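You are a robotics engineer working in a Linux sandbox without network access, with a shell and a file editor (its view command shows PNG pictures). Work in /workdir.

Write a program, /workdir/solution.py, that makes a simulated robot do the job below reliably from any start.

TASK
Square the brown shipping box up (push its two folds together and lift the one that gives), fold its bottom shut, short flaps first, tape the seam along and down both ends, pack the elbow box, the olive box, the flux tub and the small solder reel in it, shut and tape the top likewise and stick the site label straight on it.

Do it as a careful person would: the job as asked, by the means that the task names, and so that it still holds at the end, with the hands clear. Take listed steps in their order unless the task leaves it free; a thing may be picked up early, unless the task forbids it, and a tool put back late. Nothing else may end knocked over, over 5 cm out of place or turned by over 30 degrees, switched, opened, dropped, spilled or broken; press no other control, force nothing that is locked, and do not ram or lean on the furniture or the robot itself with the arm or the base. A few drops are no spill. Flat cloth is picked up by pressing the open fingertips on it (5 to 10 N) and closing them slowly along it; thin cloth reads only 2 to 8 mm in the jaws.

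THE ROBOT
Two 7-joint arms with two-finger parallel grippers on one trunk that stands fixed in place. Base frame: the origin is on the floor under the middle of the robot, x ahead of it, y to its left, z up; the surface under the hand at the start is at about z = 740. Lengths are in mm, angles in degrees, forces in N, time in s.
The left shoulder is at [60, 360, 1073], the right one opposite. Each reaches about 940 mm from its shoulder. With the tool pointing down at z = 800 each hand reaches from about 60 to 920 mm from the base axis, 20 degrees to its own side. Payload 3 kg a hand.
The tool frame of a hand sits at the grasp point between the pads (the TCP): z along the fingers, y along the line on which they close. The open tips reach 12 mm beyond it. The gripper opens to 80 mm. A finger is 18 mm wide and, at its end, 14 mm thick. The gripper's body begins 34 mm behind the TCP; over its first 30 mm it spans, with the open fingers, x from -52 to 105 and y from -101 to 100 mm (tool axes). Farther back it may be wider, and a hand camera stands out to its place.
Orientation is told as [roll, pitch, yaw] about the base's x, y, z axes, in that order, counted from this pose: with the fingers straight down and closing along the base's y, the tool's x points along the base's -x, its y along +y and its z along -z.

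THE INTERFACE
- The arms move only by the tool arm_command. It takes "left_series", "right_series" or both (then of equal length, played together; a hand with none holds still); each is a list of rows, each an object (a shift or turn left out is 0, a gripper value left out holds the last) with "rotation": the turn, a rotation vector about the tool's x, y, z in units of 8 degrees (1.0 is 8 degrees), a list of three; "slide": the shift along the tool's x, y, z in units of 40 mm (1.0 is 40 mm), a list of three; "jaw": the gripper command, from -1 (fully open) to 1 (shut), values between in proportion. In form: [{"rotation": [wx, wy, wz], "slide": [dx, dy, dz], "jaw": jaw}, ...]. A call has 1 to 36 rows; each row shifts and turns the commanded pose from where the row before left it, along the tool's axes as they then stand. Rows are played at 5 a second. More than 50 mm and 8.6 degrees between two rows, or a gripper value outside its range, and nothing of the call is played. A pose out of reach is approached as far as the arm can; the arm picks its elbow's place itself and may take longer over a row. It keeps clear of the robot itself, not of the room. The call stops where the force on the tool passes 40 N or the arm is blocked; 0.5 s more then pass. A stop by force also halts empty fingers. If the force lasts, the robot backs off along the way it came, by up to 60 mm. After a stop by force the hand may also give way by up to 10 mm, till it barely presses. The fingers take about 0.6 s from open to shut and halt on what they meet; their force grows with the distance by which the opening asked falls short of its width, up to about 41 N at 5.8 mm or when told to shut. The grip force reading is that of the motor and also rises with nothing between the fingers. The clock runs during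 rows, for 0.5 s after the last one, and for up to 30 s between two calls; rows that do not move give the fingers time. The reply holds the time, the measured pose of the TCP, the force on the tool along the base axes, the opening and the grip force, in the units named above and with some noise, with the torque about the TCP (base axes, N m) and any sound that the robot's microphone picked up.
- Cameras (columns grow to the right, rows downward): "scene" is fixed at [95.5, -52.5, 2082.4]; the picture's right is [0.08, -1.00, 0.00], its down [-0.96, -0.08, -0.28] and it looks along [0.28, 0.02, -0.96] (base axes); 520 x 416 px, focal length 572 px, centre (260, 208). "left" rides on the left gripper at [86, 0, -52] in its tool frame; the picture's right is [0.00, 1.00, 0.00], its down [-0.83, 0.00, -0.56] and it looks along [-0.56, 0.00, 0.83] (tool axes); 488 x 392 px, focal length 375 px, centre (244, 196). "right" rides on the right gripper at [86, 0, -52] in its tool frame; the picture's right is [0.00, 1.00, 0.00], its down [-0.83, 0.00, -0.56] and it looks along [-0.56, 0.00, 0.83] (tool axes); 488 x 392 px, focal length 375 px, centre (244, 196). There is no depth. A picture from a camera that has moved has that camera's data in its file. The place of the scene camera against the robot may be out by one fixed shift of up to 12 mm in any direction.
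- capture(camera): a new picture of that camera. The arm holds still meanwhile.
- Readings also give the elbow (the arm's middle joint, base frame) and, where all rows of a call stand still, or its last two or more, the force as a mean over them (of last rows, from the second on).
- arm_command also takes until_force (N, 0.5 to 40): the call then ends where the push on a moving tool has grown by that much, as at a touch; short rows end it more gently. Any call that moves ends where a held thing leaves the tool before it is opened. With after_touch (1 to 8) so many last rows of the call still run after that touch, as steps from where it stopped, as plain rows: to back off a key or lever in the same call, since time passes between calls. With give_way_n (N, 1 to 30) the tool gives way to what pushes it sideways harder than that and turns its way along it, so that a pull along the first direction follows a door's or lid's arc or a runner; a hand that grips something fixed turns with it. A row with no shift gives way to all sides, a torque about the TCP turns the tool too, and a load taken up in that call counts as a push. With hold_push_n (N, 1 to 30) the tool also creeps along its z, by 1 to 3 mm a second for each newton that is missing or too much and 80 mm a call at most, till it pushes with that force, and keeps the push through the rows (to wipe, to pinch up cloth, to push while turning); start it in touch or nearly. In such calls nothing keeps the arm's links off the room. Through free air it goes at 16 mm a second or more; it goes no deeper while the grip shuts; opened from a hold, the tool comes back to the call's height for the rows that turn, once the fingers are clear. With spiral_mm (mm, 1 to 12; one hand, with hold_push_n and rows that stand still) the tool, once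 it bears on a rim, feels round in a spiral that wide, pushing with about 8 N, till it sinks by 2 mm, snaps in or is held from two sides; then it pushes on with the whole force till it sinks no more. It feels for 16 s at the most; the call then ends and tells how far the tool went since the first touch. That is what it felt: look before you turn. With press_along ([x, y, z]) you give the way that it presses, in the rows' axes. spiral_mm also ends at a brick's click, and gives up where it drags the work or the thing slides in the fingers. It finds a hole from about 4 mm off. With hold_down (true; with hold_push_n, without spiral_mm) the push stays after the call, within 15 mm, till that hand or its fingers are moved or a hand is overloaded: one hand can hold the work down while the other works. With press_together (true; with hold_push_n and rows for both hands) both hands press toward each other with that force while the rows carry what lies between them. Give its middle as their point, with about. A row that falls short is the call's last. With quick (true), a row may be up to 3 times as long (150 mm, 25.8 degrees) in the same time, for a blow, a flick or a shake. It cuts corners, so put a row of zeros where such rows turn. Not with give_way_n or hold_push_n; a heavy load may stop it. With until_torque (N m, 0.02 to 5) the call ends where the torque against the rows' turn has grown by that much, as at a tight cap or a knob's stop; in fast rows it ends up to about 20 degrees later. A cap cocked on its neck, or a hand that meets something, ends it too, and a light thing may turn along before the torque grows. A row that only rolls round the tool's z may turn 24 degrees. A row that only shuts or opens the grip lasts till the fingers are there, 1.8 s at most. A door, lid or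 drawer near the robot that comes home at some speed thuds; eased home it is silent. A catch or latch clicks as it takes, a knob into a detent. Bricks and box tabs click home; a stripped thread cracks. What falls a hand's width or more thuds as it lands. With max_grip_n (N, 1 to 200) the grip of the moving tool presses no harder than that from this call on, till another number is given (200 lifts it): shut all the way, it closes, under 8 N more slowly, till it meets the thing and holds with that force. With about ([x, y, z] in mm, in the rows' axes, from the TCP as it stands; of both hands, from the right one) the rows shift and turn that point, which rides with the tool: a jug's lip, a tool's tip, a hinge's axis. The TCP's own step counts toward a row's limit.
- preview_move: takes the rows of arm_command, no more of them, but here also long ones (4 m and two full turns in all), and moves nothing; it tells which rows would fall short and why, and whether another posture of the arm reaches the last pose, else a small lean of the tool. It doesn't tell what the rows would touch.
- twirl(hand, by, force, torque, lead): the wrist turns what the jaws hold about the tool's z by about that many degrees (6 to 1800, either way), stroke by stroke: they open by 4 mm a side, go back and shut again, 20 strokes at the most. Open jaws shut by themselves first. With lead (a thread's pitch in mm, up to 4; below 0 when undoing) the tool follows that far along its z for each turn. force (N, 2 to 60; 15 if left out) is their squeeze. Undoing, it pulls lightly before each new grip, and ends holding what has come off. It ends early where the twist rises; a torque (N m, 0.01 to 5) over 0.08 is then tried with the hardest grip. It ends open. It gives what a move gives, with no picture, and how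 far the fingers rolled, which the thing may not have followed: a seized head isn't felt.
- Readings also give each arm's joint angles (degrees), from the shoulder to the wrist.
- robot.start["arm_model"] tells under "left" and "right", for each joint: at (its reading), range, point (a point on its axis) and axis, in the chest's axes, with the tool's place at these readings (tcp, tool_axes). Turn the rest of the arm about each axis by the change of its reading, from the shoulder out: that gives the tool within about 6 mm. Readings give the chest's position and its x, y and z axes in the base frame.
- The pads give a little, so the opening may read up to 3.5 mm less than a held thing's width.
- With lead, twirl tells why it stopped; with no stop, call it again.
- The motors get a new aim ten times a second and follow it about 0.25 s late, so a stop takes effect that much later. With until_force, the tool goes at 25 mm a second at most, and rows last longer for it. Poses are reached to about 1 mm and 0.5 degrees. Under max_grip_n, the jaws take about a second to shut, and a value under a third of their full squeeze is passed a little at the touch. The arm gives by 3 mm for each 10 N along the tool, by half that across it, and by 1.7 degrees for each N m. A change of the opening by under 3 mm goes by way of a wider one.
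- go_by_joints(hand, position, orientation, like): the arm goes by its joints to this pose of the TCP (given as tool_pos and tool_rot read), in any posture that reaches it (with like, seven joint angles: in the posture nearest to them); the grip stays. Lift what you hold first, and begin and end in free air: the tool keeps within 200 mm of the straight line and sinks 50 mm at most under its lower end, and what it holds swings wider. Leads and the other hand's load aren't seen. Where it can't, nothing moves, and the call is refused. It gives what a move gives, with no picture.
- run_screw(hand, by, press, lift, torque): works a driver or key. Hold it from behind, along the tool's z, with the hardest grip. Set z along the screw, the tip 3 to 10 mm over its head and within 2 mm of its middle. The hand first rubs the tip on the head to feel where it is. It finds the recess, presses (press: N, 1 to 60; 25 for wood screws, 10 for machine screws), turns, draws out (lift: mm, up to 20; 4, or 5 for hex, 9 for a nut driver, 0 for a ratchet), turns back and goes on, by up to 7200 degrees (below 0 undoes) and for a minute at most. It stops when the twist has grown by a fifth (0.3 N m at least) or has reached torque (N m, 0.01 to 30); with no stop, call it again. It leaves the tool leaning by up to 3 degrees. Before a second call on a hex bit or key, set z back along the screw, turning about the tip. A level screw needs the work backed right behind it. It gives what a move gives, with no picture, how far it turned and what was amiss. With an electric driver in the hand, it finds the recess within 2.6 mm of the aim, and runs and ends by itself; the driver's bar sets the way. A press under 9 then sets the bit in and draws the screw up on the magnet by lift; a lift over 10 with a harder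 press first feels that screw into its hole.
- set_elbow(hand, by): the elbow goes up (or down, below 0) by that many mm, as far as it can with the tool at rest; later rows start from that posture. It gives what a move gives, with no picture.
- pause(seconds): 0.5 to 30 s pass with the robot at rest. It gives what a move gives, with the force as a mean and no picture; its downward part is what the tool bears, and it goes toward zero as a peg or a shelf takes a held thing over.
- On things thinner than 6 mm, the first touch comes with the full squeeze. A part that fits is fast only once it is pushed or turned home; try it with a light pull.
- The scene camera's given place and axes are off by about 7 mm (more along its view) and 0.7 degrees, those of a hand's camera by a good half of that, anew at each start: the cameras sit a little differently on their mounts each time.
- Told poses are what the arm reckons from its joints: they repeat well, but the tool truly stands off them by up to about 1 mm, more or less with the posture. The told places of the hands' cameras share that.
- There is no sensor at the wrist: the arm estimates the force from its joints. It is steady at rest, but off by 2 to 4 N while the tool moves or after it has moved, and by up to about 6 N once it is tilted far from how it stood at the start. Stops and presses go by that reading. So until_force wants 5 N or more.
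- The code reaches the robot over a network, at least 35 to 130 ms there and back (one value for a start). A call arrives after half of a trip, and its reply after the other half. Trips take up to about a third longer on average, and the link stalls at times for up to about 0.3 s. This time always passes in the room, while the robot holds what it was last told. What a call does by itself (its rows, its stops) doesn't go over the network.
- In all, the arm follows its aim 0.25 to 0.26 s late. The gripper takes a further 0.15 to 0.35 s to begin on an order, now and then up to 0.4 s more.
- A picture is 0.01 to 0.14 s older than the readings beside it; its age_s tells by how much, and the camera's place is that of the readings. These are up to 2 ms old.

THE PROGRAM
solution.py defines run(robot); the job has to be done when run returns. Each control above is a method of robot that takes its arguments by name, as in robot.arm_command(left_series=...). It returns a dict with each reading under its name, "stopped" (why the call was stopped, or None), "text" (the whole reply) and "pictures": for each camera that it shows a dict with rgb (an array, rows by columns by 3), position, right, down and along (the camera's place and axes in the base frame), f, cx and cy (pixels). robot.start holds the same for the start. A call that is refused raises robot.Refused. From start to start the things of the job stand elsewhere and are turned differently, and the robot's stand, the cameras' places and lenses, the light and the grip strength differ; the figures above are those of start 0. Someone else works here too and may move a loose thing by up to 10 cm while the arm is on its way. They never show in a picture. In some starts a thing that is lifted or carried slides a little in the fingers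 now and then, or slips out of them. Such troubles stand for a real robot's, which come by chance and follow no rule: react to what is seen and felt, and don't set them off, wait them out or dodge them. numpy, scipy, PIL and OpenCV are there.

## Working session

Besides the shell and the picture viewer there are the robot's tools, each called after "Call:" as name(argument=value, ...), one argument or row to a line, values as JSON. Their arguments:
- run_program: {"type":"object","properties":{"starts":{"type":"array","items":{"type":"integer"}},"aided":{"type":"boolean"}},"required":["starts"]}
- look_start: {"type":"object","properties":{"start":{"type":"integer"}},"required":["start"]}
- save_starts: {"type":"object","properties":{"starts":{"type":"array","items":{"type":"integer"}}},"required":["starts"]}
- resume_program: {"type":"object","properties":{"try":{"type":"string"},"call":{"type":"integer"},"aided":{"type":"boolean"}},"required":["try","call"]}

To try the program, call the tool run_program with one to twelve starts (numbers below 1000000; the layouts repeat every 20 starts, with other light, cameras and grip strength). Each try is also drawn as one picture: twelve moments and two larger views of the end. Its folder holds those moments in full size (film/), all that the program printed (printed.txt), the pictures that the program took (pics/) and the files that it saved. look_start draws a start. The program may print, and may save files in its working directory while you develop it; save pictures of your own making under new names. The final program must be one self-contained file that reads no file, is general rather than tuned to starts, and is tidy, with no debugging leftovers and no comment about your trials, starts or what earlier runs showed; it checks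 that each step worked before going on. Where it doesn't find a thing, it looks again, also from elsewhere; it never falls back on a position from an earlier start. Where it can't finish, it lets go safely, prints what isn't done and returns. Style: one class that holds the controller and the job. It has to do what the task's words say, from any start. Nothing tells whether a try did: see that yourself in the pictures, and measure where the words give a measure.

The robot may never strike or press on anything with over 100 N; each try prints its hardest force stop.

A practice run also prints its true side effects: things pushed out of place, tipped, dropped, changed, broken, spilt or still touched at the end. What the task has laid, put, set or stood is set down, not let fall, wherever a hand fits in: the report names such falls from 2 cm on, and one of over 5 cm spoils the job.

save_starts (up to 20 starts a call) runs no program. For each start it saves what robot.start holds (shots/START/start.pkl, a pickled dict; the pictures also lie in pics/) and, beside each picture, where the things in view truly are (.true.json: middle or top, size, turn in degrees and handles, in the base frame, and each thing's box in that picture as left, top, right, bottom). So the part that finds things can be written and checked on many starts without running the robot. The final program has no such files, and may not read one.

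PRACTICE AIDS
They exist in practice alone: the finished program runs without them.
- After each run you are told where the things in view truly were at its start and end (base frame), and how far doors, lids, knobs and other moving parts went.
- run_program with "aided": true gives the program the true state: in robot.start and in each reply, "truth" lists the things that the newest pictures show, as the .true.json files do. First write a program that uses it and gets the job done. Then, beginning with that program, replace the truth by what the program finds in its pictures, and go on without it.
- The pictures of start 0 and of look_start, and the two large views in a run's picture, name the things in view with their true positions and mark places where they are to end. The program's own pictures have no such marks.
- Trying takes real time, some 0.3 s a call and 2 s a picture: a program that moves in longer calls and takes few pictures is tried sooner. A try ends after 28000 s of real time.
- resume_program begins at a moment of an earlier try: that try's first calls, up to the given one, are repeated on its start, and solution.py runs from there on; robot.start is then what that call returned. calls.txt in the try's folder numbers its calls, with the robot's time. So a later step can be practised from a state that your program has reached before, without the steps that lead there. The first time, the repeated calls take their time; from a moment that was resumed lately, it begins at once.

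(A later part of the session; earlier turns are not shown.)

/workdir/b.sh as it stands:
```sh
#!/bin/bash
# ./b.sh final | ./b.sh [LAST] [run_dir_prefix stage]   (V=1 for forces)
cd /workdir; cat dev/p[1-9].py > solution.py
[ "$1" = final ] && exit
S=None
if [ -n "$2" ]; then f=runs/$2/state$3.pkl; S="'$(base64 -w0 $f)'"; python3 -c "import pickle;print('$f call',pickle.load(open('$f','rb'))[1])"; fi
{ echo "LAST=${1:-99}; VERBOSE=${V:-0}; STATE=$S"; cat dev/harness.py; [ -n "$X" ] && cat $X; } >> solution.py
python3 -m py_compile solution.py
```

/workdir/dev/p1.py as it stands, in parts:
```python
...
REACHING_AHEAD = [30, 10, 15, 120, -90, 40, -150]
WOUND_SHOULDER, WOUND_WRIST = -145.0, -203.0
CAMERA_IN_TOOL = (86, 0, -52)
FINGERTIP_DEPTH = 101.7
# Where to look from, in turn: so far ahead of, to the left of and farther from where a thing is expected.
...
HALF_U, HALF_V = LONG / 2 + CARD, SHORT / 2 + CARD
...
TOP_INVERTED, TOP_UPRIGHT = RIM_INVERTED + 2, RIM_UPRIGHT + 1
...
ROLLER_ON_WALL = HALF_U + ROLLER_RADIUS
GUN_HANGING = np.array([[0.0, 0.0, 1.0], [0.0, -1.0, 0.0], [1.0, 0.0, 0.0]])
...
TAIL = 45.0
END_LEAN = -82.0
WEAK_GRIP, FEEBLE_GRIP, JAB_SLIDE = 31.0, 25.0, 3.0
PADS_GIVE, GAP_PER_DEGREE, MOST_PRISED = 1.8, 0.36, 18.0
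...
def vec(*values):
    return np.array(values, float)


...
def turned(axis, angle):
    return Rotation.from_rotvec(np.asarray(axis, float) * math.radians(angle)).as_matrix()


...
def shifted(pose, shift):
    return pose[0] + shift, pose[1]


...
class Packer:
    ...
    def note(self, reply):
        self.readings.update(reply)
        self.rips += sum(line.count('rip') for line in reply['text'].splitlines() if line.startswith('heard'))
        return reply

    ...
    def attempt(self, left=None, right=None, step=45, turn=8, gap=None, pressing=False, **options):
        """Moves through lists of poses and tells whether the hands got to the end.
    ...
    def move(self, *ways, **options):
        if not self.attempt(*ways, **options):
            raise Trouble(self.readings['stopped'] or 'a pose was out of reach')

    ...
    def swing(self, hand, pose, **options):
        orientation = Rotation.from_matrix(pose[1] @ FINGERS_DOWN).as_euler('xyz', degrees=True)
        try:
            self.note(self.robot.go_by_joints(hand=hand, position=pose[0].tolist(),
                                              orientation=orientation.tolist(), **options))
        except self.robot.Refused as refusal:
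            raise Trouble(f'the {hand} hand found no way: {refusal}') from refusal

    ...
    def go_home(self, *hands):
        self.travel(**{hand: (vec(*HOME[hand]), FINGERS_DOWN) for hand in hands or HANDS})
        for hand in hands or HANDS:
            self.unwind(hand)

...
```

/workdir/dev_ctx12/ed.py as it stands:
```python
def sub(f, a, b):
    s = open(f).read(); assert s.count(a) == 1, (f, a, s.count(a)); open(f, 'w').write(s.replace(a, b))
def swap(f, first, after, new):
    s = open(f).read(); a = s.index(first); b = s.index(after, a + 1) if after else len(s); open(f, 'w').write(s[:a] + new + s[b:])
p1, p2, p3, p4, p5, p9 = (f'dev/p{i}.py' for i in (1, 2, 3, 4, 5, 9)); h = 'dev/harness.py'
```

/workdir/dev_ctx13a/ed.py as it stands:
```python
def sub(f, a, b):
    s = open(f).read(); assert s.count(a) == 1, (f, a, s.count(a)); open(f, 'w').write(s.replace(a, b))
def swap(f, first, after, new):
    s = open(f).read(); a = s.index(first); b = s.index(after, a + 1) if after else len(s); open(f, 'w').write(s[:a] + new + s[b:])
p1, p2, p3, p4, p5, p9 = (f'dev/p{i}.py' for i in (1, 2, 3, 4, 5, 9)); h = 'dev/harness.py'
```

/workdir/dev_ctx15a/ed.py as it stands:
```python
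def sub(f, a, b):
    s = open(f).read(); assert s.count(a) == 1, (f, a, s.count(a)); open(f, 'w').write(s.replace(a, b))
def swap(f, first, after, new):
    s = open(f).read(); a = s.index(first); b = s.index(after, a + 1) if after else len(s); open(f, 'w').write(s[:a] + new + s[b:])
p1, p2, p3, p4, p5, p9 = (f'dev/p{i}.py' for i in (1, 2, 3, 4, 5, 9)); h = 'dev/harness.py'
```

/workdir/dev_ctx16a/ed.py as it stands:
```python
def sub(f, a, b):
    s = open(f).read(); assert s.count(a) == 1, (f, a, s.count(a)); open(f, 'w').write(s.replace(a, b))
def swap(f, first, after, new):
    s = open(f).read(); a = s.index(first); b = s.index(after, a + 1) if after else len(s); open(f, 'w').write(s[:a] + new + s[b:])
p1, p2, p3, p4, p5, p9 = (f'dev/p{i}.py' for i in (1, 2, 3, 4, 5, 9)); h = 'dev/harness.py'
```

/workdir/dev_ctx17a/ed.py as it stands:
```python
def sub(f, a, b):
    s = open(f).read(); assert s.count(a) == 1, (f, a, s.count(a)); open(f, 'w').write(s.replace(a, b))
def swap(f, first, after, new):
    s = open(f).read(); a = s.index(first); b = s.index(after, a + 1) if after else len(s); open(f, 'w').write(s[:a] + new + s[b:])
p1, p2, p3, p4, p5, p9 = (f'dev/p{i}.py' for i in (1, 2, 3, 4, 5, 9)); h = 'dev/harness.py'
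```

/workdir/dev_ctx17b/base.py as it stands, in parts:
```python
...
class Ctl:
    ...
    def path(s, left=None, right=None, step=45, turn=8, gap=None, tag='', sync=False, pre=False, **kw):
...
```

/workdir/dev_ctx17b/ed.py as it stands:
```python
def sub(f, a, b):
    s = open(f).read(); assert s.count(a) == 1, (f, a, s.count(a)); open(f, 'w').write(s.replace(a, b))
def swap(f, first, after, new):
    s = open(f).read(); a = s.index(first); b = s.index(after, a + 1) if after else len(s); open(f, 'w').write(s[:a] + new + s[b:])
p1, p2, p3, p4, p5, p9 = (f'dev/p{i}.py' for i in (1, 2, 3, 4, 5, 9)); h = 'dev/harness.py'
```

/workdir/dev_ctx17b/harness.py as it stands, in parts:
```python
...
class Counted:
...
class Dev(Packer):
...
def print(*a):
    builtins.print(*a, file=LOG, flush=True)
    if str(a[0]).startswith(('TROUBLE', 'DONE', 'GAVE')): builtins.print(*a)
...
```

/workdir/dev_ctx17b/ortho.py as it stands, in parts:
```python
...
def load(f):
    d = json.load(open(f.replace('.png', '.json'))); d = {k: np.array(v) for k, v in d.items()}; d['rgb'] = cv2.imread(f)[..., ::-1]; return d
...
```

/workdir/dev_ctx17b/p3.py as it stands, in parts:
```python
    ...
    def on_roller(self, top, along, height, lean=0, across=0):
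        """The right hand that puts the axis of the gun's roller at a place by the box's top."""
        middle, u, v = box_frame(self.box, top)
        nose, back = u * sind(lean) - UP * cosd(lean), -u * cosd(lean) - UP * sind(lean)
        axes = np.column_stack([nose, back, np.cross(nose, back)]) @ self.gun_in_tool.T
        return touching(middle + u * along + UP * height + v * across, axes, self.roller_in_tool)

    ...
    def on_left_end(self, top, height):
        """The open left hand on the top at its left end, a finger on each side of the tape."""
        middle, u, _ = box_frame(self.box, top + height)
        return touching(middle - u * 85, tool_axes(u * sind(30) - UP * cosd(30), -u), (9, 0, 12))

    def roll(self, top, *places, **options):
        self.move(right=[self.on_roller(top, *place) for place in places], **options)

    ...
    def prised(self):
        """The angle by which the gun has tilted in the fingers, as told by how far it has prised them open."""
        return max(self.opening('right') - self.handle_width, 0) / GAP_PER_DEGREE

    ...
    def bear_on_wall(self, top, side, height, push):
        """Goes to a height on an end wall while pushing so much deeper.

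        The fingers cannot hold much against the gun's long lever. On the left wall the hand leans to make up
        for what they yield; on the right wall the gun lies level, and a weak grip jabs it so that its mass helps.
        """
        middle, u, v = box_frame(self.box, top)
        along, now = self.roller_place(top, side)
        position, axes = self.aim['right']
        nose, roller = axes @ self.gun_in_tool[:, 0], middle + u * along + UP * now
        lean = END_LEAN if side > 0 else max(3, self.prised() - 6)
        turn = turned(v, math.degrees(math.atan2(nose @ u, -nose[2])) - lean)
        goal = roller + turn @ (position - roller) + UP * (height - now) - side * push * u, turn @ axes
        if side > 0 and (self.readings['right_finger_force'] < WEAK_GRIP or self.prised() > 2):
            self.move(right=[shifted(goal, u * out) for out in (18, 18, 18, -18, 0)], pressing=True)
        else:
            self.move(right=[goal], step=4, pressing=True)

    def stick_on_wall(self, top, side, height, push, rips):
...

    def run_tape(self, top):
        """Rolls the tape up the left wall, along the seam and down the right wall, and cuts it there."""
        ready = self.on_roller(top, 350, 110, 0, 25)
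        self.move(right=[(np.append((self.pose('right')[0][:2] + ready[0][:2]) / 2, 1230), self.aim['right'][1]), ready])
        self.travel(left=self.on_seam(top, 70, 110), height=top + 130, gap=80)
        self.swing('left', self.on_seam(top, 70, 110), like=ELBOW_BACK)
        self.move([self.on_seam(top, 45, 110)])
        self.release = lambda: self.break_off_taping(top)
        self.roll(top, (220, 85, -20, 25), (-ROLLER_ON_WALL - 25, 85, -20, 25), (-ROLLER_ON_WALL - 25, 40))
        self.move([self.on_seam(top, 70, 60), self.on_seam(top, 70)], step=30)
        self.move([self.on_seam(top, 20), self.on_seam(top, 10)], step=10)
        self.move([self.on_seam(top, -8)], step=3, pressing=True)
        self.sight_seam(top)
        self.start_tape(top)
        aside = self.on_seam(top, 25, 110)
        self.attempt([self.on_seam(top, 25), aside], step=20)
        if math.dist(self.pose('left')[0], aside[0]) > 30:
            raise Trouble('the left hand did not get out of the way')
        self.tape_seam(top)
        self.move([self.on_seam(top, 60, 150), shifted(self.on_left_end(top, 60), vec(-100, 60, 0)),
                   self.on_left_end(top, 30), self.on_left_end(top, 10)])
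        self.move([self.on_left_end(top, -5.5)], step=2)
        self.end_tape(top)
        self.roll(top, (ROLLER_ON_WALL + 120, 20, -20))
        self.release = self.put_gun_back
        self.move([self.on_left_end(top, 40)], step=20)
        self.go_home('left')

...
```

```bash
cd /workdir && grep -E "gun reach|seam|found box" runs/152_start224/log.txt | grep -v "\] \[.*\] \[.*\] \[.*\] \[" | cut -c1-200; python3 - <<'E'
import json,glob,numpy as np
for r,ns in (('151_start224',(108,219,292,366,461,532)),('152_start224',range(104,112)),('147_start221',range(100,116))):
    for n in ns:
        for f in glob.glob(f'runs/{r}/pics/{n:03d}_right.json'):
            c=json.load(open(f)); c=c.get('camera',c); print(r,n,np.round(c['position'],1),np.round(c['right'],3))
E
sed -n '/start_tape:1279/,/end_tape:1316/p' runs/152_start224/log.txt | grep -E "roller|wall \(" | cut -c1-120; grep -n -B3 -A3 "out of reach" runs/148_start221/log.txt runs/150_start221/log.txt | cut -c1-250 | head -30
```

```text
[24] found box [ 723.3 -237.4   23.6] 0
[36] found box [ 723.4 -237.    23.7] 0
[52] found box [ 519.2 -252.2   -0.7] 0
[54] found box [ 519.6 -252.3   -0.9] 0
[68] found box [ 520.7 -158.5   -0.6] 0
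[70] found box [ 521.1 -158.6   -0.4] 0
[85] found box [ 522.9 -158.    -4.5] 0
[87] found box [ 522.5 -158.4   -4.6] 0
[100 sight_gun:1748] gun reach 268.7 [-17.7  32.5 266.7] grip 26.8
[109 sight_gun:1748] gun reach None [-17.3  32.5 267.2] grip 26.8
[109 sight_seam:1750] seam [-7.6  0.6 -0.5] true None [ 515.  -157.7   -5.1]
[127 tape_seam:1308] roller [ 60.   7. -15.] [54.7 12.6 -0.2] 21.8 [-0.4  0.4  8. ] [ 0.6 -1.9 -2.5] rip, rip, rip, rip
[128 tape_seam:1310] roller [115.7   6.  -18. ] [109.6  11.9  -0.8] 22.2 [0.1 0.3 5.8] [ 0.9 -1.3 -2.1] rip, rip
[148] found box [ 520.2 -157.7   -4.1] 0
151_start224 108 [ 410.9 -205.9 1330.7] [-0.402  0.916 -0.004]
152_start224 108 [ 410.3 -208.3 1333.7] [-0.4    0.916  0.007]
152_start224 111 [ 413.1 -206.6 1331.9] [-0.4    0.917 -0.001]
[110 start_tape:1279] roller [-146.1  -45.     3. ] [-146.7  -45.4   -0.8] 21.8 [ 0.6 -1.7 -4.7] [ 0.9  1.8 13.9] 
[111 start_tape:1284] roller [-128.1  -45.     3. ] [-133.7  -45.5   -1.2] 21.8 [ 1.4  1.8 -3.9] [ 2.6  0.7 13.8] 
[112 bear_on_wall:1769]    wall (-45.0, 6) [-141.9  -45.7] pry 1.1 [ 1.2  2.5 -3.7] 
[113 bear_on_wall:1769]    wall (-45.0, 6) [-141.   -46.1] pry 2.2 [ 1.5  3.  -3.7] 
[114 bear_on_wall:1769]    wall (-45.0, 6) [-140.2  -44.3] pry 3.1 [ 2.   3.6 -5. ] 
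[115 bear_on_wall:1769]    wall (-45.0, 6) [-139.4  -45.5] pry 4.2 [ 1.3  2.3 -3.9] 
[116 bear_on_wall:1769]    wall (-45.0, 6) [-139.6  -45.4] pry 5.3 [ 0.8  3.7 -4. ] 
[117 bear_on_wall:1769]    wall (-45.0, 6) [-139.   -45.5] pry 6.4 [ 1.6  3.2 -4.6] rip
[118 bear_on_wall:1769]    wall (-28, 5) [-137.5  -27.8] pry 7.2 [ 0.4  4.2 -4.5] rip
[119 bear_on_wall:1769]    wall (-6, 4) [-138.7   -6.2] pry 8.3 [ 1.2  2.7 -4.7] rip
[120 start_tape:1295] roller [-132.1   30. ] [-130.9   30.2   -1.2] 21.8 [ 1.8 -0.2 -3.3] [ 1.7 -0.4 13.6] 
[121 start_tape:1297] roller [-106.1   24. ] [-104.3   23.8   -1.1] 21.8 [ 0.7 -1.6 -4.4] [ 0.4 -0.8 15. ] 
[122 start_tape:1299] roller [-106.1   21. ] [-104.6   20.7   -0.4] 21.8 [ 0.9 -0.3 -3.8] [ 1.5 -1.5 12.3] 
[123 start_tape:1299] roller [-106.1   18. ] [-104.7   18.4   -0.8] 21.8 [ 1.8 -1.1 -3.5] [ 1.3 -1.5 12.5] 
[124 start_tape:1299] roller [-106.1   15. ] [-104.8   17.    -0.6] 21.8 [ 1.2 -0.1  1.1] [ 1.9 -1.8 13.1] rip
[125 start_tape:1299] roller [-106.1   12. ] [-105.    16.8   -0.8] 21.8 [ 1.6 -0.2  9.8] [ 0.2 -2.2 13. ] 
[127 tape_seam:1308] roller [ 60.   7. -15.] [54.7 12.6 -0.2] 21.8 [-0.4  0.4  8. ] [ 0.6 -1.9 -2.5] rip, rip, rip, rip
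[128 tape_seam:1310] roller [115.7   6.  -18. ] [109.6  11.9  -0.8] 22.2 [0.1 0.3 5.8] [ 0.9 -1.3 -2.1] rip, rip
[131 end_tape:1315] roller [142.1  11.  -18. ] [145.4  10.9  -2. ] 22.2 [ 0.6  0.8 -4.1] [-1.  -0.2 11.2] 
runs/148_start221/log.txt:1:[0 __init__:239] right hand out of reach, approached as far as the arm can: row 2 (row 2: joint 3, 7 at its end (1 is at the shoulder); short by 9.0 mm and 1.0 degrees)
runs/148_start221/log.txt-2-[0 __init__:239] LIMIT right [ 137.2    4.3 -161.2  112.1   13.1   59.  -209. ]
runs/148_start221/log.txt-3-[0 __init__:239] [ 418  -24 1023] [ 83  -8 -39 140  35  32 -79] [ 114  349 1395] [ 606 -568 1175] [ 137    4 -161  112   13   59 -209] [ 118 -377 1394]
runs/148_start221/log.txt:4:DONE [137.2, 4.3, -161.2, 112.1, 13.1, 59.0, -209.0] [118.1, -377.1, 1393.9] [606.4, -568.2, 1174.6] [-3.8, 16.3, 179.1] 27.4 ['right hand out of reach, approached as far as the arm can: row 2 (row 2: joint 3, 7 at its end
--
runs/150_start221/log.txt:1:[0 __init__:239] right hand out of reach, approached as far as the arm can: row 2 (row 2: joint 3, 7 at its end (1 is at the shoulder); short by 9.0 mm and 1.0 degrees)
runs/150_start221/log.txt-2-[0 __init__:239] LIMIT right [ 137.2    4.3 -161.2  112.1   13.1   59.  -209. ]
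runs/150_start221/log.txt-3-[0 __init__:239] [ 418  -24 1023] [ 83  -8 -39 140  35  32 -79] [ 114  349 1395] [ 606 -568 1175] [ 137    4 -161  112   13   59 -209] [ 118 -377 1394]
runs/150_start221/log.txt-4-[1 swing:1734] swing right [ 137.    4. -161.  112.   13.   59. -209.] [  73.  -47.  -74.  110.  -44.   71. -172.]
```

```bash
cd /workdir && cat > dev/xw.py <<'E'
def q(s): return ' '.join('%d' % a for a in s.readings['right_joint angles'])
def trial(s, box, top, variant):
    s.box = vec(*box); s.gun_in_tool = turned((0, 1, 0), 0.8) @ GUN_HANGING; s.roller_in_tool = vec(-17.5, 32.5, 267)
    R = lambda *p, **k: Packer.roll(s, top, *p, **k)
    wall = -ROLLER_ON_WALL; out = []
    try:
        s.swing('right', s.on_roller(top, 350, 110, 0, 25), like=[70, -39, -55, 99, -34, 101, -162])
        R((220, 85, -20, 25), (wall - 25, 85, -20, 25), (wall - 25, 40)); out.append(q(s))
        if variant == 'up': s.note(s.robot.set_elbow(hand='right', by=60)); out.append('> ' + q(s))
        R((wall - 15, 0, 3), (wall - 10, -TAIL, 3), step=25)
        R((wall + 8, -TAIL, 3), (wall + 45, -TAIL, 3), (wall + 55, -6, 3), step=5, pressing=True); out.append(q(s))
        R((wall + 4, -5), (wall + 4, 30), step=8, pressing=True)
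        R((wall + 62, 30), (wall + 62, 12), step=6, pressing=True); out.append(q(s))
        if variant == 'late': s.note(s.robot.set_elbow(hand='right', by=60)); out.append('> ' + q(s))
        R((-60, 8, -5), (0, 7.5, -10), (60, 7, -15), (115, 6, -18), step=10, pressing=True); out.append(q(s))
        R((HALF_U + 6, 7, -18), (-wall + 10, 10, -40), (-wall + 10, 2, END_LEAN), step=15, turn=6); out.append(q(s))
        R((-wall + 120, 20, -20))
    except Trouble as e: out.append('FAIL ' + q(s))
    builtins.print(box, top, variant, ' | '.join(out), file=OUT, flush=True)
OUT = open('out.txt', 'w')
def run(robot):
    s = Dev(Counted(robot)); s.go_home()
    for box in BOXES:
        for v in VARIANTS:
            for top in TOPS: trial(s, box, top, v)
    print('DONE')
BOXES = [(520, -160, 0), (525, -160, 4), (490, -160, 3)]; VARIANTS = ['', 'up', 'late']; TOPS = [TOP_INVERTED]
E
X=dev/xw.py ./b.sh
```

```text
(no output)
```

Call:
resume_program(
  try="152_start224",
  call=1,
)

```text
start 224: the program ran to its end; ended at 285 s after 85 calls; force stops 0; side effects: none; picture: runs/153_start224/film.png
truly, at the start (base frame, mm): brown shipping box middle [688.0, -158.0, 742.0], turned -66.0 degrees; elbow box middle [593.0, 217.0, 764.0], turned -87.0 degrees; brown shipping box inside top [647.0, -177.0, 828.0], turned -66.0 degrees; olive box middle [508.0, 116.0, 760.0], turned -87.0 degrees; flux tub middle [598.0, 117.0, 764.0], turned -87.0 degrees; small solder reel middle [503.0, 217.0, 759.0], turned -87.0 degrees; site label middle [760.0, 102.0, 815.0], turned -109.0 degrees; order tray middle [550.0, 170.0, 746.0], turned -87.0 degrees; brown shipping box left bottom flap middle [591.0, -163.0, 749.0], turned to 0.0 degrees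 (shut 90.0, open 0.0); brown shipping box front bottom flap middle [602.0, -197.0, 742.0], turned to 0.0 degrees (shut 90.0, open 0.0); brown shipping box back bottom flap middle [672.0, -352.0, 752.0], turned to 0.0 degrees (shut 90.0, open 0.0); brown shipping box left wall middle [673.0, -126.0, 749.0], turned to 2.0 degrees (shut 90.0, open 0.0); label feeder middle [785.0, 93.0, 777.0], turned -109.0 degrees; brown shipping box back wall middle [757.0, -313.0, 752.0], turned to 178.0 degrees (shut 90.0, open 0.0); brown shipping box left top flap middle [755.0, -89.0, 749.0], turned to 0.0 degrees (shut 90.0, open 0.0); brown shipping box front top flap middle [773.0, -120.0, 742.0], turned to 0.0 degrees (shut 90.0, open 0.0)
truly, at the end (base frame, mm): brown shipping box middle [688.0, -158.0, 742.0], turned -66.0 degrees; elbow box middle [593.0, 217.0, 764.0], turned -87.0 degrees; brown shipping box inside top [647.0, -177.0, 828.0], turned -66.0 degrees; olive box middle [508.0, 116.0, 760.0], turned -87.0 degrees; flux tub middle [598.0, 117.0, 764.0], turned -87.0 degrees; small solder reel middle [503.0, 217.0, 759.0], turned -87.0 degrees; site label middle [760.0, 102.0, 815.0], turned -109.0 degrees; order tray middle [550.0, 170.0, 746.0], turned -87.0 degrees
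truly, parts that move: brown shipping box left bottom flap turns from 90 (shut) to 0 (open) degrees: 0 at the start, 0 to 0 on the way, 0 at the end; brown shipping box front bottom flap turns from 90 (shut) to 0 (open) degrees: 0 at the start, 0 to 0 on the way, 0 at the end; brown shipping box back bottom flap turns from 90 (shut) to 0 (open) degrees: 0 at the start, 0 to 0 on the way, 0 at the end; brown shipping box left wall turns from 90 (shut) to 0 (open) degrees: 2 at the start, 2 to 2 on the way, 2 at the end; brown shipping box back wall turns from 90 (shut) to 0 (open) degrees: 178 at the start, 178 to 178 on the way, 178 at the end; brown shipping box left top flap turns from 90 (shut) to 0 (open) degrees: 0 at the start, 0 to 0 on the way, 0 at the end; brown shipping box front top flap turns from 90 (shut) to 0 (open) degrees: 0 at the start, 0 to 0 on the way, 0 at the end
DONE
```

```bash
cd /workdir; cat runs/153_start224/out.txt
```

```text
(520, -160, 0) 929.0  163 -35 -97 75 -34 97 -121 | 144 -35 -87 92 -36 93 -121 | 138 -36 -81 93 -34 93 -123 | 93 -63 -61 113 -38 91 -140 | 77 -87 -96 102 -6 90 -186
(520, -160, 0) 929.0 up 163 -32 -100 76 -31 96 -122 | > 163 -32 -100 76 -31 96 -122 | 145 -36 -86 91 -37 93 -121 | 138 -37 -81 93 -36 93 -122 | 94 -63 -61 113 -39 91 -140 | 77 -86 -96 102 -5 89 -187
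(520, -160, 0) 929.0 late 163 -34 -98 75 -34 97 -121 | 144 -35 -86 92 -36 92 -122 | 137 -35 -81 93 -34 92 -123 | > 138 -8 -101 95 -7 83 -142 | 130 18 -139 114 29 85 -195 | FAIL 139 5 -163 112 34 90 -208
(525, -160, 4) 929.0  163 -30 -101 77 -29 95 -126 | 143 -26 -92 94 -27 88 -130 | 135 -26 -86 94 -25 87 -133 | 91 -52 -65 111 -30 86 -150 | 87 -87 -96 91 -5 95 -187
(525, -160, 4) 929.0 up 163 -29 -102 77 -28 95 -127 | > 163 -29 -102 77 -28 95 -127 | 143 -27 -91 93 -28 88 -130 | 135 -27 -85 94 -26 88 -132 | 92 -53 -65 110 -31 87 -150 | 86 -88 -95 92 -6 94 -186
(525, -160, 4) 929.0 late 163 -31 -101 77 -29 96 -126 | 142 -27 -90 94 -29 88 -129 | 135 -27 -85 94 -27 88 -132 | > 135 -9 -97 96 -9 83 -144 | 84 -40 -66 111 -19 82 -159 | 87 -86 -96 91 -5 95 -187
(490, -160, 3) 929.0  103 18 -73 85 17 90 -152 | 126 9 -94 101 7 81 -152 | 134 13 -107 101 13 83 -158 | 133 21 -143 117 30 86 -199 | FAIL 141 10 -162 115 32 90 -208
(490, -160, 3) 929.0 up 103 17 -73 85 16 90 -152 | > 97 13 -63 85 12 89 -149 | 98 0 -61 101 -3 81 -144 | 102 -8 -63 102 -7 82 -142 | 78 -46 -59 118 -21 82 -155 | 78 -86 -96 101 -5 93 -187
(490, -160, 3) 929.0 late 103 18 -74 85 17 90 -152 | 125 9 -93 100 7 82 -152 | 134 14 -107 101 14 83 -158 | > 149 7 -118 102 7 82 -153 | 131 22 -142 117 30 87 -200 | FAIL 142 10 -163 115 32 90 -208
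```

```bash
cd /workdir && cp dev_ctx17b/solution_final.py solution.py; cat > dev/sim.py <<'E'
import sys; sys.path.insert(0,'/workdir'); sys.path.insert(0,'/workdir/dev')
import importlib.util, numpy as np, math, pickle
from scipy.spatial.transform import Rotation
sp=importlib.util.spec_from_file_location('S','/workdir/dev_ctx17b/solution_final.py'); S=importlib.util.module_from_spec(sp); sp.loader.exec_module(S)
ST=pickle.load(open('/workdir/shots/0/start.pkl','rb'))
def rod(a,t):
    K=np.array([[0,-a[2],a[1]],[a[2],0,-a[0]],[-a[1],a[0],0]]); return np.eye(3)+math.sin(t)*K+(1-math.cos(t))*K@K
m=ST['arm_model']['right']; AT=np.array(m['at']); RNG=np.array(m['range']); P0=np.array(m['point'])+[0,0,1073]; AX=np.array([a/np.linalg.norm(a) for a in np.array(m['axis'])]); TCP=np.array(m['tcp'])+[0,0,1073]; R0=np.array(m['tool_axes']).T
def fk(q):
    R=np.eye(3); t=np.zeros(3); P=[]; Ax=[]
    for i in range(7):
        p=R@P0[i]+t; a=R@AX[i]; P.append(p); Ax.append(a); Ri=rod(a,math.radians(q[i]-AT[i])); R=Ri@R; t=Ri@(t-p)+p
    return R@TCP+t,R@R0,np.array(P),np.array(Ax)
def step(q,p,R,k=0,ref=None,W=np.ones(7)):
    q=q.copy()
    for it in range(4):
        pt,Rt,P,Ax=fk(q); e=np.r_[(p-pt)/300,Rotation.from_matrix(R@Rt.T).as_rotvec()]
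        J=np.vstack([np.cross(Ax,pt-P).T/300,Ax.T])*W; Ji=J.T@np.linalg.inv(J@J.T+1e-5*np.eye(6)); dq=Ji@e
        if k and it==0: dq+=(np.eye(7)-Ji@J)@np.radians(ref-q)*k
        q=np.clip(q+np.degrees(dq*W),RNG[:,0],RNG[:,1])
    return q
def track(q,poses,d=12,**kw):
    p0,Ra=fk(q)[:2]
    for p1,Rb in poses:
        rv=Rotation.from_matrix(Ra.T@Rb).as_rotvec(); n=max(1,math.ceil(np.linalg.norm(p1-p0)/d),math.ceil(np.degrees(np.linalg.norm(rv))/2))
        for i in range(1,n+1): q=step(q,p0+(p1-p0)*i/n,Ra@Rotation.from_rotvec(rv*i/n).as_matrix(),**kw)
        p0,Ra=p1,Rb
    return q
class G: pass
def roller(box,top,*pl):
    g=G(); g.box=np.array(box,float); g.gun_in_tool=S.turned((0,1,0),.8)@S.GUN_HANGING; g.roller_in_tool=np.array([-17.5,32.5,267]); return [S.Packer.on_roller(g,top,*x) for x in pl]
np.set_printoptions(suppress=True,precision=0,linewidth=200)
if __name__=='__main__':
    w=-S.ROLLER_ON_WALL; b=(522,-158,-4.6)
    print(track(np.array([70,-39,-55,99,-34,101,-162.]),roller(b,929,(220,85,-20,25),(w-25,85,-20,25),(w-25,40))),'obs 97 22 -70 82 18 87 -147')
    for q,q2 in (([97,22,-70,82,18,87,-147],[101,22,-71,95,17,77,-147]),([101,22,-71,95,17,77,-147],[118,8,-86,100,5,78,-144]),([116,8,-84,96,6,81,-143],[83,-51,-53,124,-30,78,-134]),([134,13,-107,101,13,83,-158],[133,21,-143,117,30,86,-199]),([138,-36,-81,93,-34,93,-123],[93,-63,-61,113,-38,91,-140]),([93,-63,-61,113,-38,91,-140],[77,-87,-96,102,-6,90,-186]),([102,-8,-63,102,-7,82,-142],[78,-46,-59,118,-21,82,-155]),([130,18,-139,114,29,85,-195],[139,5,-163,112,34,90,-208])):
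        print(track(np.array(q,float),[fk(np.array(q2,float))[:2]]),'obs',q2)
E
python3 dev/sim.py
```

```text
[ 164.  -31. -108.   72.  -29.   97. -121.] obs 97 22 -70 82 18 87 -147
[ 101.   22.  -71.   95.   17.   77. -147.] obs [101, 22, -71, 95, 17, 77, -147]
[ 117.    7.  -84.  100.    4.   78. -143.] obs [118, 8, -86, 100, 5, 78, -144]
[ 147.   29. -148.  124.   31.   79. -184.] obs [83, -51, -53, 124, -30, 78, -134]
[ 137.   20. -146.  117.   29.   85. -198.] obs [133, 21, -143, 117, 30, 86, -199]
[  94.  -64.  -61.  113.  -39.   92. -139.] obs [93, -63, -61, 113, -38, 91, -140]
[  77.  -99.  -89.  102.  -17.   92. -177.] obs [77, -87, -96, 102, -6, 90, -186]
[  79.  -47.  -59.  118.  -22.   83. -154.] obs [78, -46, -59, 118, -21, 82, -155]
[ 124.    6. -149.  112.   35.   91. -209.] obs [139, 5, -163, 112, 34, 90, -208]
```

```bash
cd /workdir && cat > dev/sim2.py <<'E'
from sim import *
def elbow(q): return fk(q)[2][3]
def lower(q,by):
    p,R=fk(q)[:2]; z=elbow(q)[2]-by
    while elbow(q)[2]>z:
        pt,Rt,P,Ax=fk(q); J=np.vstack([np.cross(Ax,pt-P).T/300,Ax.T]); n=np.linalg.svd(J)[2][-1]
        if elbow(q+n)[2]>elbow(q-n)[2]: n=-n
        q=step(q+2*n,p,R)
    return q
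def path(q,poses):
    out=[]; p0,Ra=fk(q)[:2]
    for p1,Rb in poses:
        rv=Rotation.from_matrix(Ra.T@Rb).as_rotvec(); n=max(1,math.ceil(np.linalg.norm(p1-p0)/15),math.ceil(np.degrees(np.linalg.norm(rv))/3))
        for i in range(1,n+1): q=step(q,p0+(p1-p0)*i/n,Ra@Rotation.from_rotvec(rv*i/n).as_matrix()); out.append(q)
        p0,Ra=p1,Rb
    return np.array(out)
w=-S.ROLLER_ON_WALL
for top in (929,845.5):
  for b in ((520,-160,-4),(520,-160,4),(490,-160,-4),(490,-160,4),(490,-200,-3),(490,-200,4)):
    for by in (0,40,80):
        q=np.array([105,-54,-103,87,-53,82,-180.]); p,R=fk(q)[:2]; ready=roller(b,top,(350,110,0,25))[0]
        q=track(q,[(p+[0,0,60],R),(np.append((p[:2]+ready[0][:2])/2,1230),R),ready]); q=lower(q,by); e=elbow(q)
        A=path(q,roller(b,top,(220,85,-20,25),(w-25,85,-20,25),(w-25,40)))
        B=path(A[-1],roller(b,top,(w-10,-45,3),(w+45,-45,3),(w+55,-6,3),(w+4,30),(w+62,20),(-60,8,-5),(60,7,-15),(115,6,-18)))
        print(top,b,by,q,'ez %d'%e[2],'| j2max %d'%A[:,1].max(),A[-1],'| j2max %d'%B[:,1].max(),B[-1])
E
cd dev && python3 sim2.py
```

```text
929 (520, -160, -4) 0 [  79.  -35.  -64.   91.  -32.  105. -165.] ez 1353 | j2max -17 [ 164.  -29. -110.   74.  -27.   96. -123.] | j2max -18 [  82.  -51.  -60.  118.  -27.   83. -145.]
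929 (520, -160, -4) 40 [  90.  -49.  -60.   89.  -45.  113. -156.] ez 1312 | j2max -34 [ 164.  -36. -100.   72.  -35.   99. -119.] | j2max -31 [  89.  -61.  -60.  117.  -36.   88. -138.]
929 (520, -160, -4) 80 [  99.  -60.  -55.   87.  -55.  122. -149.] ez 1273 | j2max -45 [ 164.  -46.  -88.   71.  -47.  104. -113.] | j2max -45 [  98.  -75.  -57.  116.  -48.   98. -129.]
929 (520, -160, 4) 0 [  94.  -33.  -76.   81.  -33.  106. -173.] ez 1347 | j2max -20 [ 164.  -25. -107.   79.  -23.   93. -130.] | j2max -12 [  85.  -45.  -65.  112.  -23.   83. -157.]
929 (520, -160, 4) 40 [ 102.  -49.  -67.   80.  -49.  115. -164.] ez 1306 | j2max -36 [ 161.  -36.  -93.   78.  -36.   98. -123.] | j2max -34 [  96.  -62.  -63.  111.  -39.   92. -144.]
929 (520, -160, 4) 80 [ 111.  -61.  -57.   78.  -63.  125. -158.] ez 1264 | j2max -50 [ 163.  -50.  -80.   76.  -52.  107. -115.] | j2max -51 [ 107.  -79.  -57.  109.  -52.  105. -135.]
929 (490, -160, -4) 0 [  72.  -38.  -57.   96.  -32.  105. -164.] ez 1350 | j2max 23 [  97.   24.  -74.   80.   23.   93. -150.] | j2max 26 [ 139.   26. -150.  123.   31.   85. -194.]
929 (490, -160, -4) 40 [  85.  -51.  -55.   94.  -44.  114. -154.] ez 1307 | j2max -28 [ 160.  -30.  -99.   80.  -29.   95. -118.] | j2max -25 [  84.  -62.  -57.  122.  -35.   88. -137.]
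929 (490, -160, -4) 80 [  95.  -62.  -51.   93.  -54.  123. -147.] ez 1266 | j2max -42 [ 160.  -43.  -86.   79.  -43.  102. -111.] | j2max -42 [  95.  -77.  -55.  120.  -46.   98. -127.]
929 (490, -160, 4) 0 [  84.  -35.  -67.   88.  -33.  105. -172.] ez 1350 | j2max -6 [ 160.  -16. -107.   86.  -15.   90. -132.] | j2max 23 [ 138.   20. -147.  117.   28.   86. -199.]
929 (490, -160, 4) 40 [  94.  -49.  -62.   86.  -46.  114. -163.] ez 1309 | j2max -29 [ 155.  -29.  -92.   85.  -29.   94. -123.] | j2max -28 [  91.  -62.  -60.  116.  -36.   91. -144.]
929 (490, -160, 4) 80 [ 104.  -61.  -55.   85.  -58.  124. -156.] ez 1267 | j2max -45 [ 157.  -45.  -80.   83.  -45.  102. -114.] | j2max -45 [ 101.  -77.  -56.  114.  -48.  102. -134.]
929 (490, -200, -3) 0 [  72.  -37.  -61.   93.  -33.  106. -169.] ez 1348 | j2max 12 [ 102.   13.  -74.   88.   13.   89. -148.] | j2max 25 [ 140.   23. -154.  121.   27.   85. -197.]
929 (490, -200, -3) 40 [  84.  -51.  -58.   91.  -46.  115. -160.] ez 1306 | j2max -26 [ 146.  -26.  -91.   87.  -26.   92. -122.] | j2max -25 [  82.  -64.  -57.  120.  -36.   91. -142.]
929 (490, -200, -3) 80 [  94.  -62.  -52.   90.  -56.  124. -153.] ez 1265 | j2max -42 [ 149.  -42.  -80.   86.  -42.  100. -113.] | j2max -42 [  92.  -78.  -55.  119.  -46.  101. -132.]
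929 (490, -200, 4) 0 [  83.  -35.  -70.   86.  -34.  106. -176.] ez 1347 | j2max 5 [ 113.    5.  -78.   93.    5.   87. -149.] | j2max 6 [  81.  -54.  -61.  116.  -29.   89. -154.]
929 (490, -200, 4) 40 [  93.  -49.  -63.   84.  -48.  115. -168.] ez 1307 | j2max -27 [ 141.  -27.  -83.   91.  -26.   92. -126.] | j2max -27 [  88.  -64.  -60.  115.  -37.   94. -148.]
929 (490, -200, 4) 80 [ 102.  -61.  -55.   82.  -60.  125. -161.] ez 1266 | j2max -45 [ 148.  -45.  -75.   90.  -44.  102. -116.] | j2max -46 [  98.  -79.  -56.  113.  -48.  105. -138.]
845.5 (520, -160, -4) 0 [  74.  -40.  -64.  106.  -35.   94. -162.] ez 1338 | j2max -21 [ 164.  -27. -112.   88.  -25.   82. -122.] | j2max -17 [  78.  -48.  -66.  129.  -28.   70. -149.]
845.5 (520, -160, -4) 40 [  83.  -52.  -62.  105.  -45.  102. -154.] ez 1296 | j2max -35 [ 159.  -36. -100.   87.  -35.   86. -117.] | j2max -32 [  85.  -60.  -67.  127.  -39.   77. -140.]
845.5 (520, -160, -4) 80 [  90.  -63.  -59.  103.  -54.  110. -148.] ez 1256 | j2max -46 [ 158.  -46.  -91.   86.  -46.   92. -111.] | j2max -46 [  91.  -73.  -66.  126.  -49.   86. -133.]
845.5 (520, -160, 4) 0 [  86.  -38.  -73.   98.  -36.   95. -170.] ez 1336 | j2max -23 [ 159.  -25. -106.   93.  -24.   81. -128.] | j2max -16 [  84.  -45.  -71.  123.  -26.   73. -158.]
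845.5 (520, -160, 4) 40 [  93.  -51.  -69.   96.  -48.  103. -162.] ez 1294 | j2max -36 [ 155.  -36.  -95.   92.  -35.   86. -121.] | j2max -35 [  91.  -61.  -70.  121.  -40.   81. -148.]
845.5 (520, -160, 4) 80 [  99.  -62.  -63.   95.  -58.  112. -157.] ez 1252 | j2max -48 [ 156.  -49.  -86.   91.  -48.   93. -115.] | j2max -48 [  98.  -75.  -67.  120.  -51.   90. -140.]
845.5 (490, -160, -4) 0 [  68.  -43.  -58.  111.  -35.   95. -161.] ez 1334 | j2max -10 [ 160.  -20. -110.   95.  -19.   79. -124.] | j2max 25 [ 140.   24. -147.  133.   32.   73. -197.]
845.5 (490, -160, -4) 40 [  78.  -55.  -58.  110.  -45.  103. -153.] ez 1290 | j2max -30 [ 155.  -31.  -98.   94.  -30.   83. -116.] | j2max -28 [  80.  -63.  -63.  132.  -38.   78. -139.]
845.5 (490, -160, -4) 80 [  85.  -64.  -56.  108.  -52.  110. -148.] ez 1253 | j2max -42 [ 154.  -42.  -89.   93.  -41.   89. -110.] | j2max -41 [  86.  -74.  -63.  131.  -47.   85. -132.]
845.5 (490, -160, 4) 0 [  79.  -40.  -66.  104.  -36.   95. -169.] ez 1336 | j2max -13 [ 155.  -17. -105.   99.  -16.   77. -131.] | j2max -3 [  79.  -49.  -66.  128.  -28.   74. -155.]
845.5 (490, -160, 4) 40 [  87.  -53.  -64.  102.  -47.  103. -161.] ez 1292 | j2max -31 [ 150.  -31.  -92.   98.  -31.   83. -121.] | j2max -30 [  86.  -62.  -67.  127.  -39.   81. -147.]
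845.5 (490, -160, 4) 80 [  94.  -63.  -60.  101.  -55.  111. -156.] ez 1253 | j2max -44 [ 151.  -44.  -84.   97.  -43.   90. -114.] | j2max -44 [  93.  -74.  -65.  125.  -48.   89. -139.]
845.5 (490, -200, -3) 0 [  68.  -43.  -61.  108.  -36.   96. -166.] ez 1332 | j2max -6 [ 146.  -14. -102.  101.  -13.   76. -130.] | j2max -4 [  75.  -59.  -64.  131.  -35.   78. -147.]
845.5 (490, -200, -3) 40 [  76.  -54.  -60.  107.  -46.  103. -159.] ez 1292 | j2max -26 [ 142.  -27.  -91.  101.  -27.   80. -121.] | j2max -25 [  77.  -63.  -64.  131.  -38.   80. -145.]
845.5 (490, -200, -3) 80 [  84.  -64.  -58.  105.  -54.  111. -153.] ez 1251 | j2max -41 [ 144.  -42.  -84.   99.  -41.   88. -112.] | j2max -41 [  83.  -75.  -64.  129.  -47.   88. -137.]
845.5 (490, -200, 4) 0 [  77.  -40.  -69.  101.  -37.   95. -173.] ez 1333 | j2max -4 [ 139.   -4.  -98.  106.   -4.   75. -142.] | j2max 21 [ 138.   17. -148.  127.   27.   75. -205.]
845.5 (490, -200, 4) 40 [  85.  -53.  -65.  100.  -48.  104. -165.] ez 1290 | j2max -29 [ 138.  -29.  -84.  104.  -29.   81. -124.] | j2max -29 [  83.  -63.  -67.  125.  -39.   83. -150.]
845.5 (490, -200, 4) 80 [  92.  -63.  -61.   99.  -57.  112. -160.] ez 1250 | j2max -44 [ 142.  -44.  -79.  103.  -42.   89. -116.] | j2max -44 [  89.  -75.  -65.  124.  -48.   91. -143.]
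```

```bash
cd /workdir && python3 - <<'E'
exec(open('dev/ed.py').read())
import glob
for f in sorted(glob.glob('dev/p[1-9].py')):
    t=open(f).read()
    if 'def run_tape' in t:
        sub(f,'''        """Rolls the tape up the left wall, along the seam and down the right wall, and cuts it there."""
''','''        """Rolls the tape up the left wall, along the seam and down the right wall, and cuts it there.

        The right elbow is lowered outwards first, since the shoulder would wind up under an upright upper arm.
        """
''')
        sub(f,'''self.aim['right'][1]), ready])
''','''self.aim['right'][1]), ready])
        self.note(self.robot.set_elbow(hand='right', by=-ELBOW_DROP))
''')
        sub(f,'''        if side > 0 and (self.readings['right_finger_force'] < WEAK_GRIP or self.prised() > 2):
            self.move(right=[shifted(goal, u * out) for out in (18, 18, 18, -18, 0)], pressing=True)
        else:
            self.move(right=[goal], step=4, pressing=True)
''','''        if side < 0 or (self.readings['right_finger_force'] >= WEAK_GRIP and self.prised() <= 2):
            self.move(right=[goal], step=4, pressing=True)
        elif not self.attempt(right=[shifted(goal, u * out) for out in (18, 18, 18, -JAB_DEPTH, 0)], pressing=True):
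            self.move([self.on_left_end(top, -5.5)], [shifted(goal, u * 5)], step=3)
''')
        sub(f,'''a weak grip jabs it so that its mass helps.
''','''a weak grip jabs it so that its mass helps.
        If a jab ends in a stop, the left hand presses on the box anew and the next one starts farther out.
''')
    if 'WOUND_SHOULDER, WOUND_WRIST =' in t:
        sub(f,'WOUND_SHOULDER, WOUND_WRIST = -145.0, -203.0\n','WOUND_SHOULDER, WOUND_WRIST = -145.0, -203.0\nELBOW_DROP = 45.0\n')
        sub(f,'WEAK_GRIP, FEEBLE_GRIP, JAB_SLIDE = 31.0, 25.0, 3.0','WEAK_GRIP, FEEBLE_GRIP, JAB_DEPTH, JAB_SLIDE = 31.0, 25.0, 18.0, 3.0')
E
cat > dev/x.py <<'E'
ATTEMPTS = 1
JAB_DEPTH = 25.0
E
V=2 X=dev/x.py ./b.sh 4 152_start224 4
```

```text
runs/152_start224/state4.pkl call 85
```

Call:
resume_program(
  try="152_start224",
  call=85,
)

```text
start 224: the program ran to its end; ended at 384 s after 73 calls; force stops 0; side effects: none; picture: runs/154_start224/film.png
truly, at the start (base frame, mm): brown shipping box middle [688.0, -158.0, 742.0], turned -66.0 degrees; elbow box middle [593.0, 217.0, 764.0], turned -87.0 degrees; brown shipping box inside top [647.0, -177.0, 828.0], turned -66.0 degrees; olive box middle [508.0, 116.0, 760.0], turned -87.0 degrees; flux tub middle [598.0, 117.0, 764.0], turned -87.0 degrees; small solder reel middle [503.0, 217.0, 759.0], turned -87.0 degrees; site label middle [760.0, 102.0, 815.0], turned -109.0 degrees; order tray middle [550.0, 170.0, 746.0], turned -87.0 degrees; brown shipping box left bottom flap middle [591.0, -163.0, 749.0], turned to 0.0 degrees (shut 90.0, open 0.0); brown shipping box front bottom flap middle [602.0, -197.0, 742.0], turned to 0.0 degrees (shut 90.0, open 0.0); brown shipping box back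 bottom flap middle [672.0, -352.0, 752.0], turned to 0.0 degrees (shut 90.0, open 0.0); brown shipping box left wall middle [673.0, -126.0, 749.0], turned to 2.0 degrees (shut 90.0, open 0.0); label feeder middle [785.0, 93.0, 777.0], turned -109.0 degrees; brown shipping box back wall middle [757.0, -313.0, 752.0], turned to 178.0 degrees (shut 90.0, open 0.0); brown shipping box left top flap middle [755.0, -89.0, 749.0], turned to 0.0 degrees (shut 90.0, open 0.0); brown shipping box front top flap middle [773.0, -120.0, 742.0], turned to 0.0 degrees (shut 90.0, open 0.0)
truly, at the end (base frame, mm): brown shipping box middle [432.0, -154.0, 876.0], turned -95.0 degrees; elbow box middle [593.0, 217.0, 764.0], turned -87.0 degrees; brown shipping box inside top [518.0, -161.0, 921.0], turned -95.0 degrees; olive box middle [508.0, 116.0, 760.0], turned -87.0 degrees; flux tub middle [598.0, 117.0, 764.0], turned -87.0 degrees; small solder reel middle [503.0, 217.0, 759.0], turned -87.0 degrees; site label middle [760.0, 102.0, 815.0], turned -109.0 degrees; brown shipping box right bottom flap middle [511.0, -238.0, 923.0], turned to 90.0 degrees (shut 90.0, open 0.0); brown shipping box right wall middle [508.0, -281.0, 876.0], turned to 91.1 degrees (shut 90.0, open 0.0); brown shipping box front bottom flap middle [475.0, -157.0, 927.0], turned to 90.3 degrees (shut 90.0, open 0.0); brown shipping box back bottom flap middle [562.0, -162.0, 927.0], turned to 90.2 degrees (shut 90.0, open 0.0); brown shipping box right top flap middle [508.0, -281.0, 787.0], turned to -0.0 degrees (shut 90.0, open 0.0); red tape gun middle [615.0, -607.0, 769.0], turned 5.0 degrees; order tray middle [550.0, 170.0, 746.0], turned -87.0 degrees; brown shipping box left wall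 middle [530.0, -38.0, 876.0], turned to 91.1 degrees (shut 90.0, open 0.0); brown shipping box left bottom flap middle [527.0, -81.0, 923.0], turned to 90.2 degrees (shut 90.0, open 0.0)
truly, parts that move: brown shipping box left bottom flap turns from 90 (shut) to 0 (open) degrees: 0 at the start, 0 to 148.7 on the way, 90.2 at the end; brown shipping box front bottom flap turns from 90 (shut) to 0 (open) degrees: 0 at the start, 0 to 90.3 on the way, 90.3 at the end; brown shipping box back bottom flap turns from 90 (shut) to 0 (open) degrees: 0 at the start, 0 to 90.3 on the way, 90.2 at the end; brown shipping box left wall turns from 90 (shut) to 0 (open) degrees: 2 at the start, 2 to 131 on the way, 91.1 at the end; brown shipping box back wall turns from 90 (shut) to 0 (open) degrees: 178 at the start, 49 to 178 on the way, 88.9 at the end; brown shipping box left top flap turns from 90 (shut) to 0 (open) degrees: 0 at the start, 0 to 0 on the way, 0 at the end; brown shipping box front top flap turns from 90 (shut) to 0 (open) degrees: 0 at the start, 0 to 4.1 on the way, 2 at the end; brown shipping box back top flap turns from 90 (shut) to 0 (open) degrees: 0 at the start, -0.7 to 1.1 on the way, 0.7 at the end
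DONE
```

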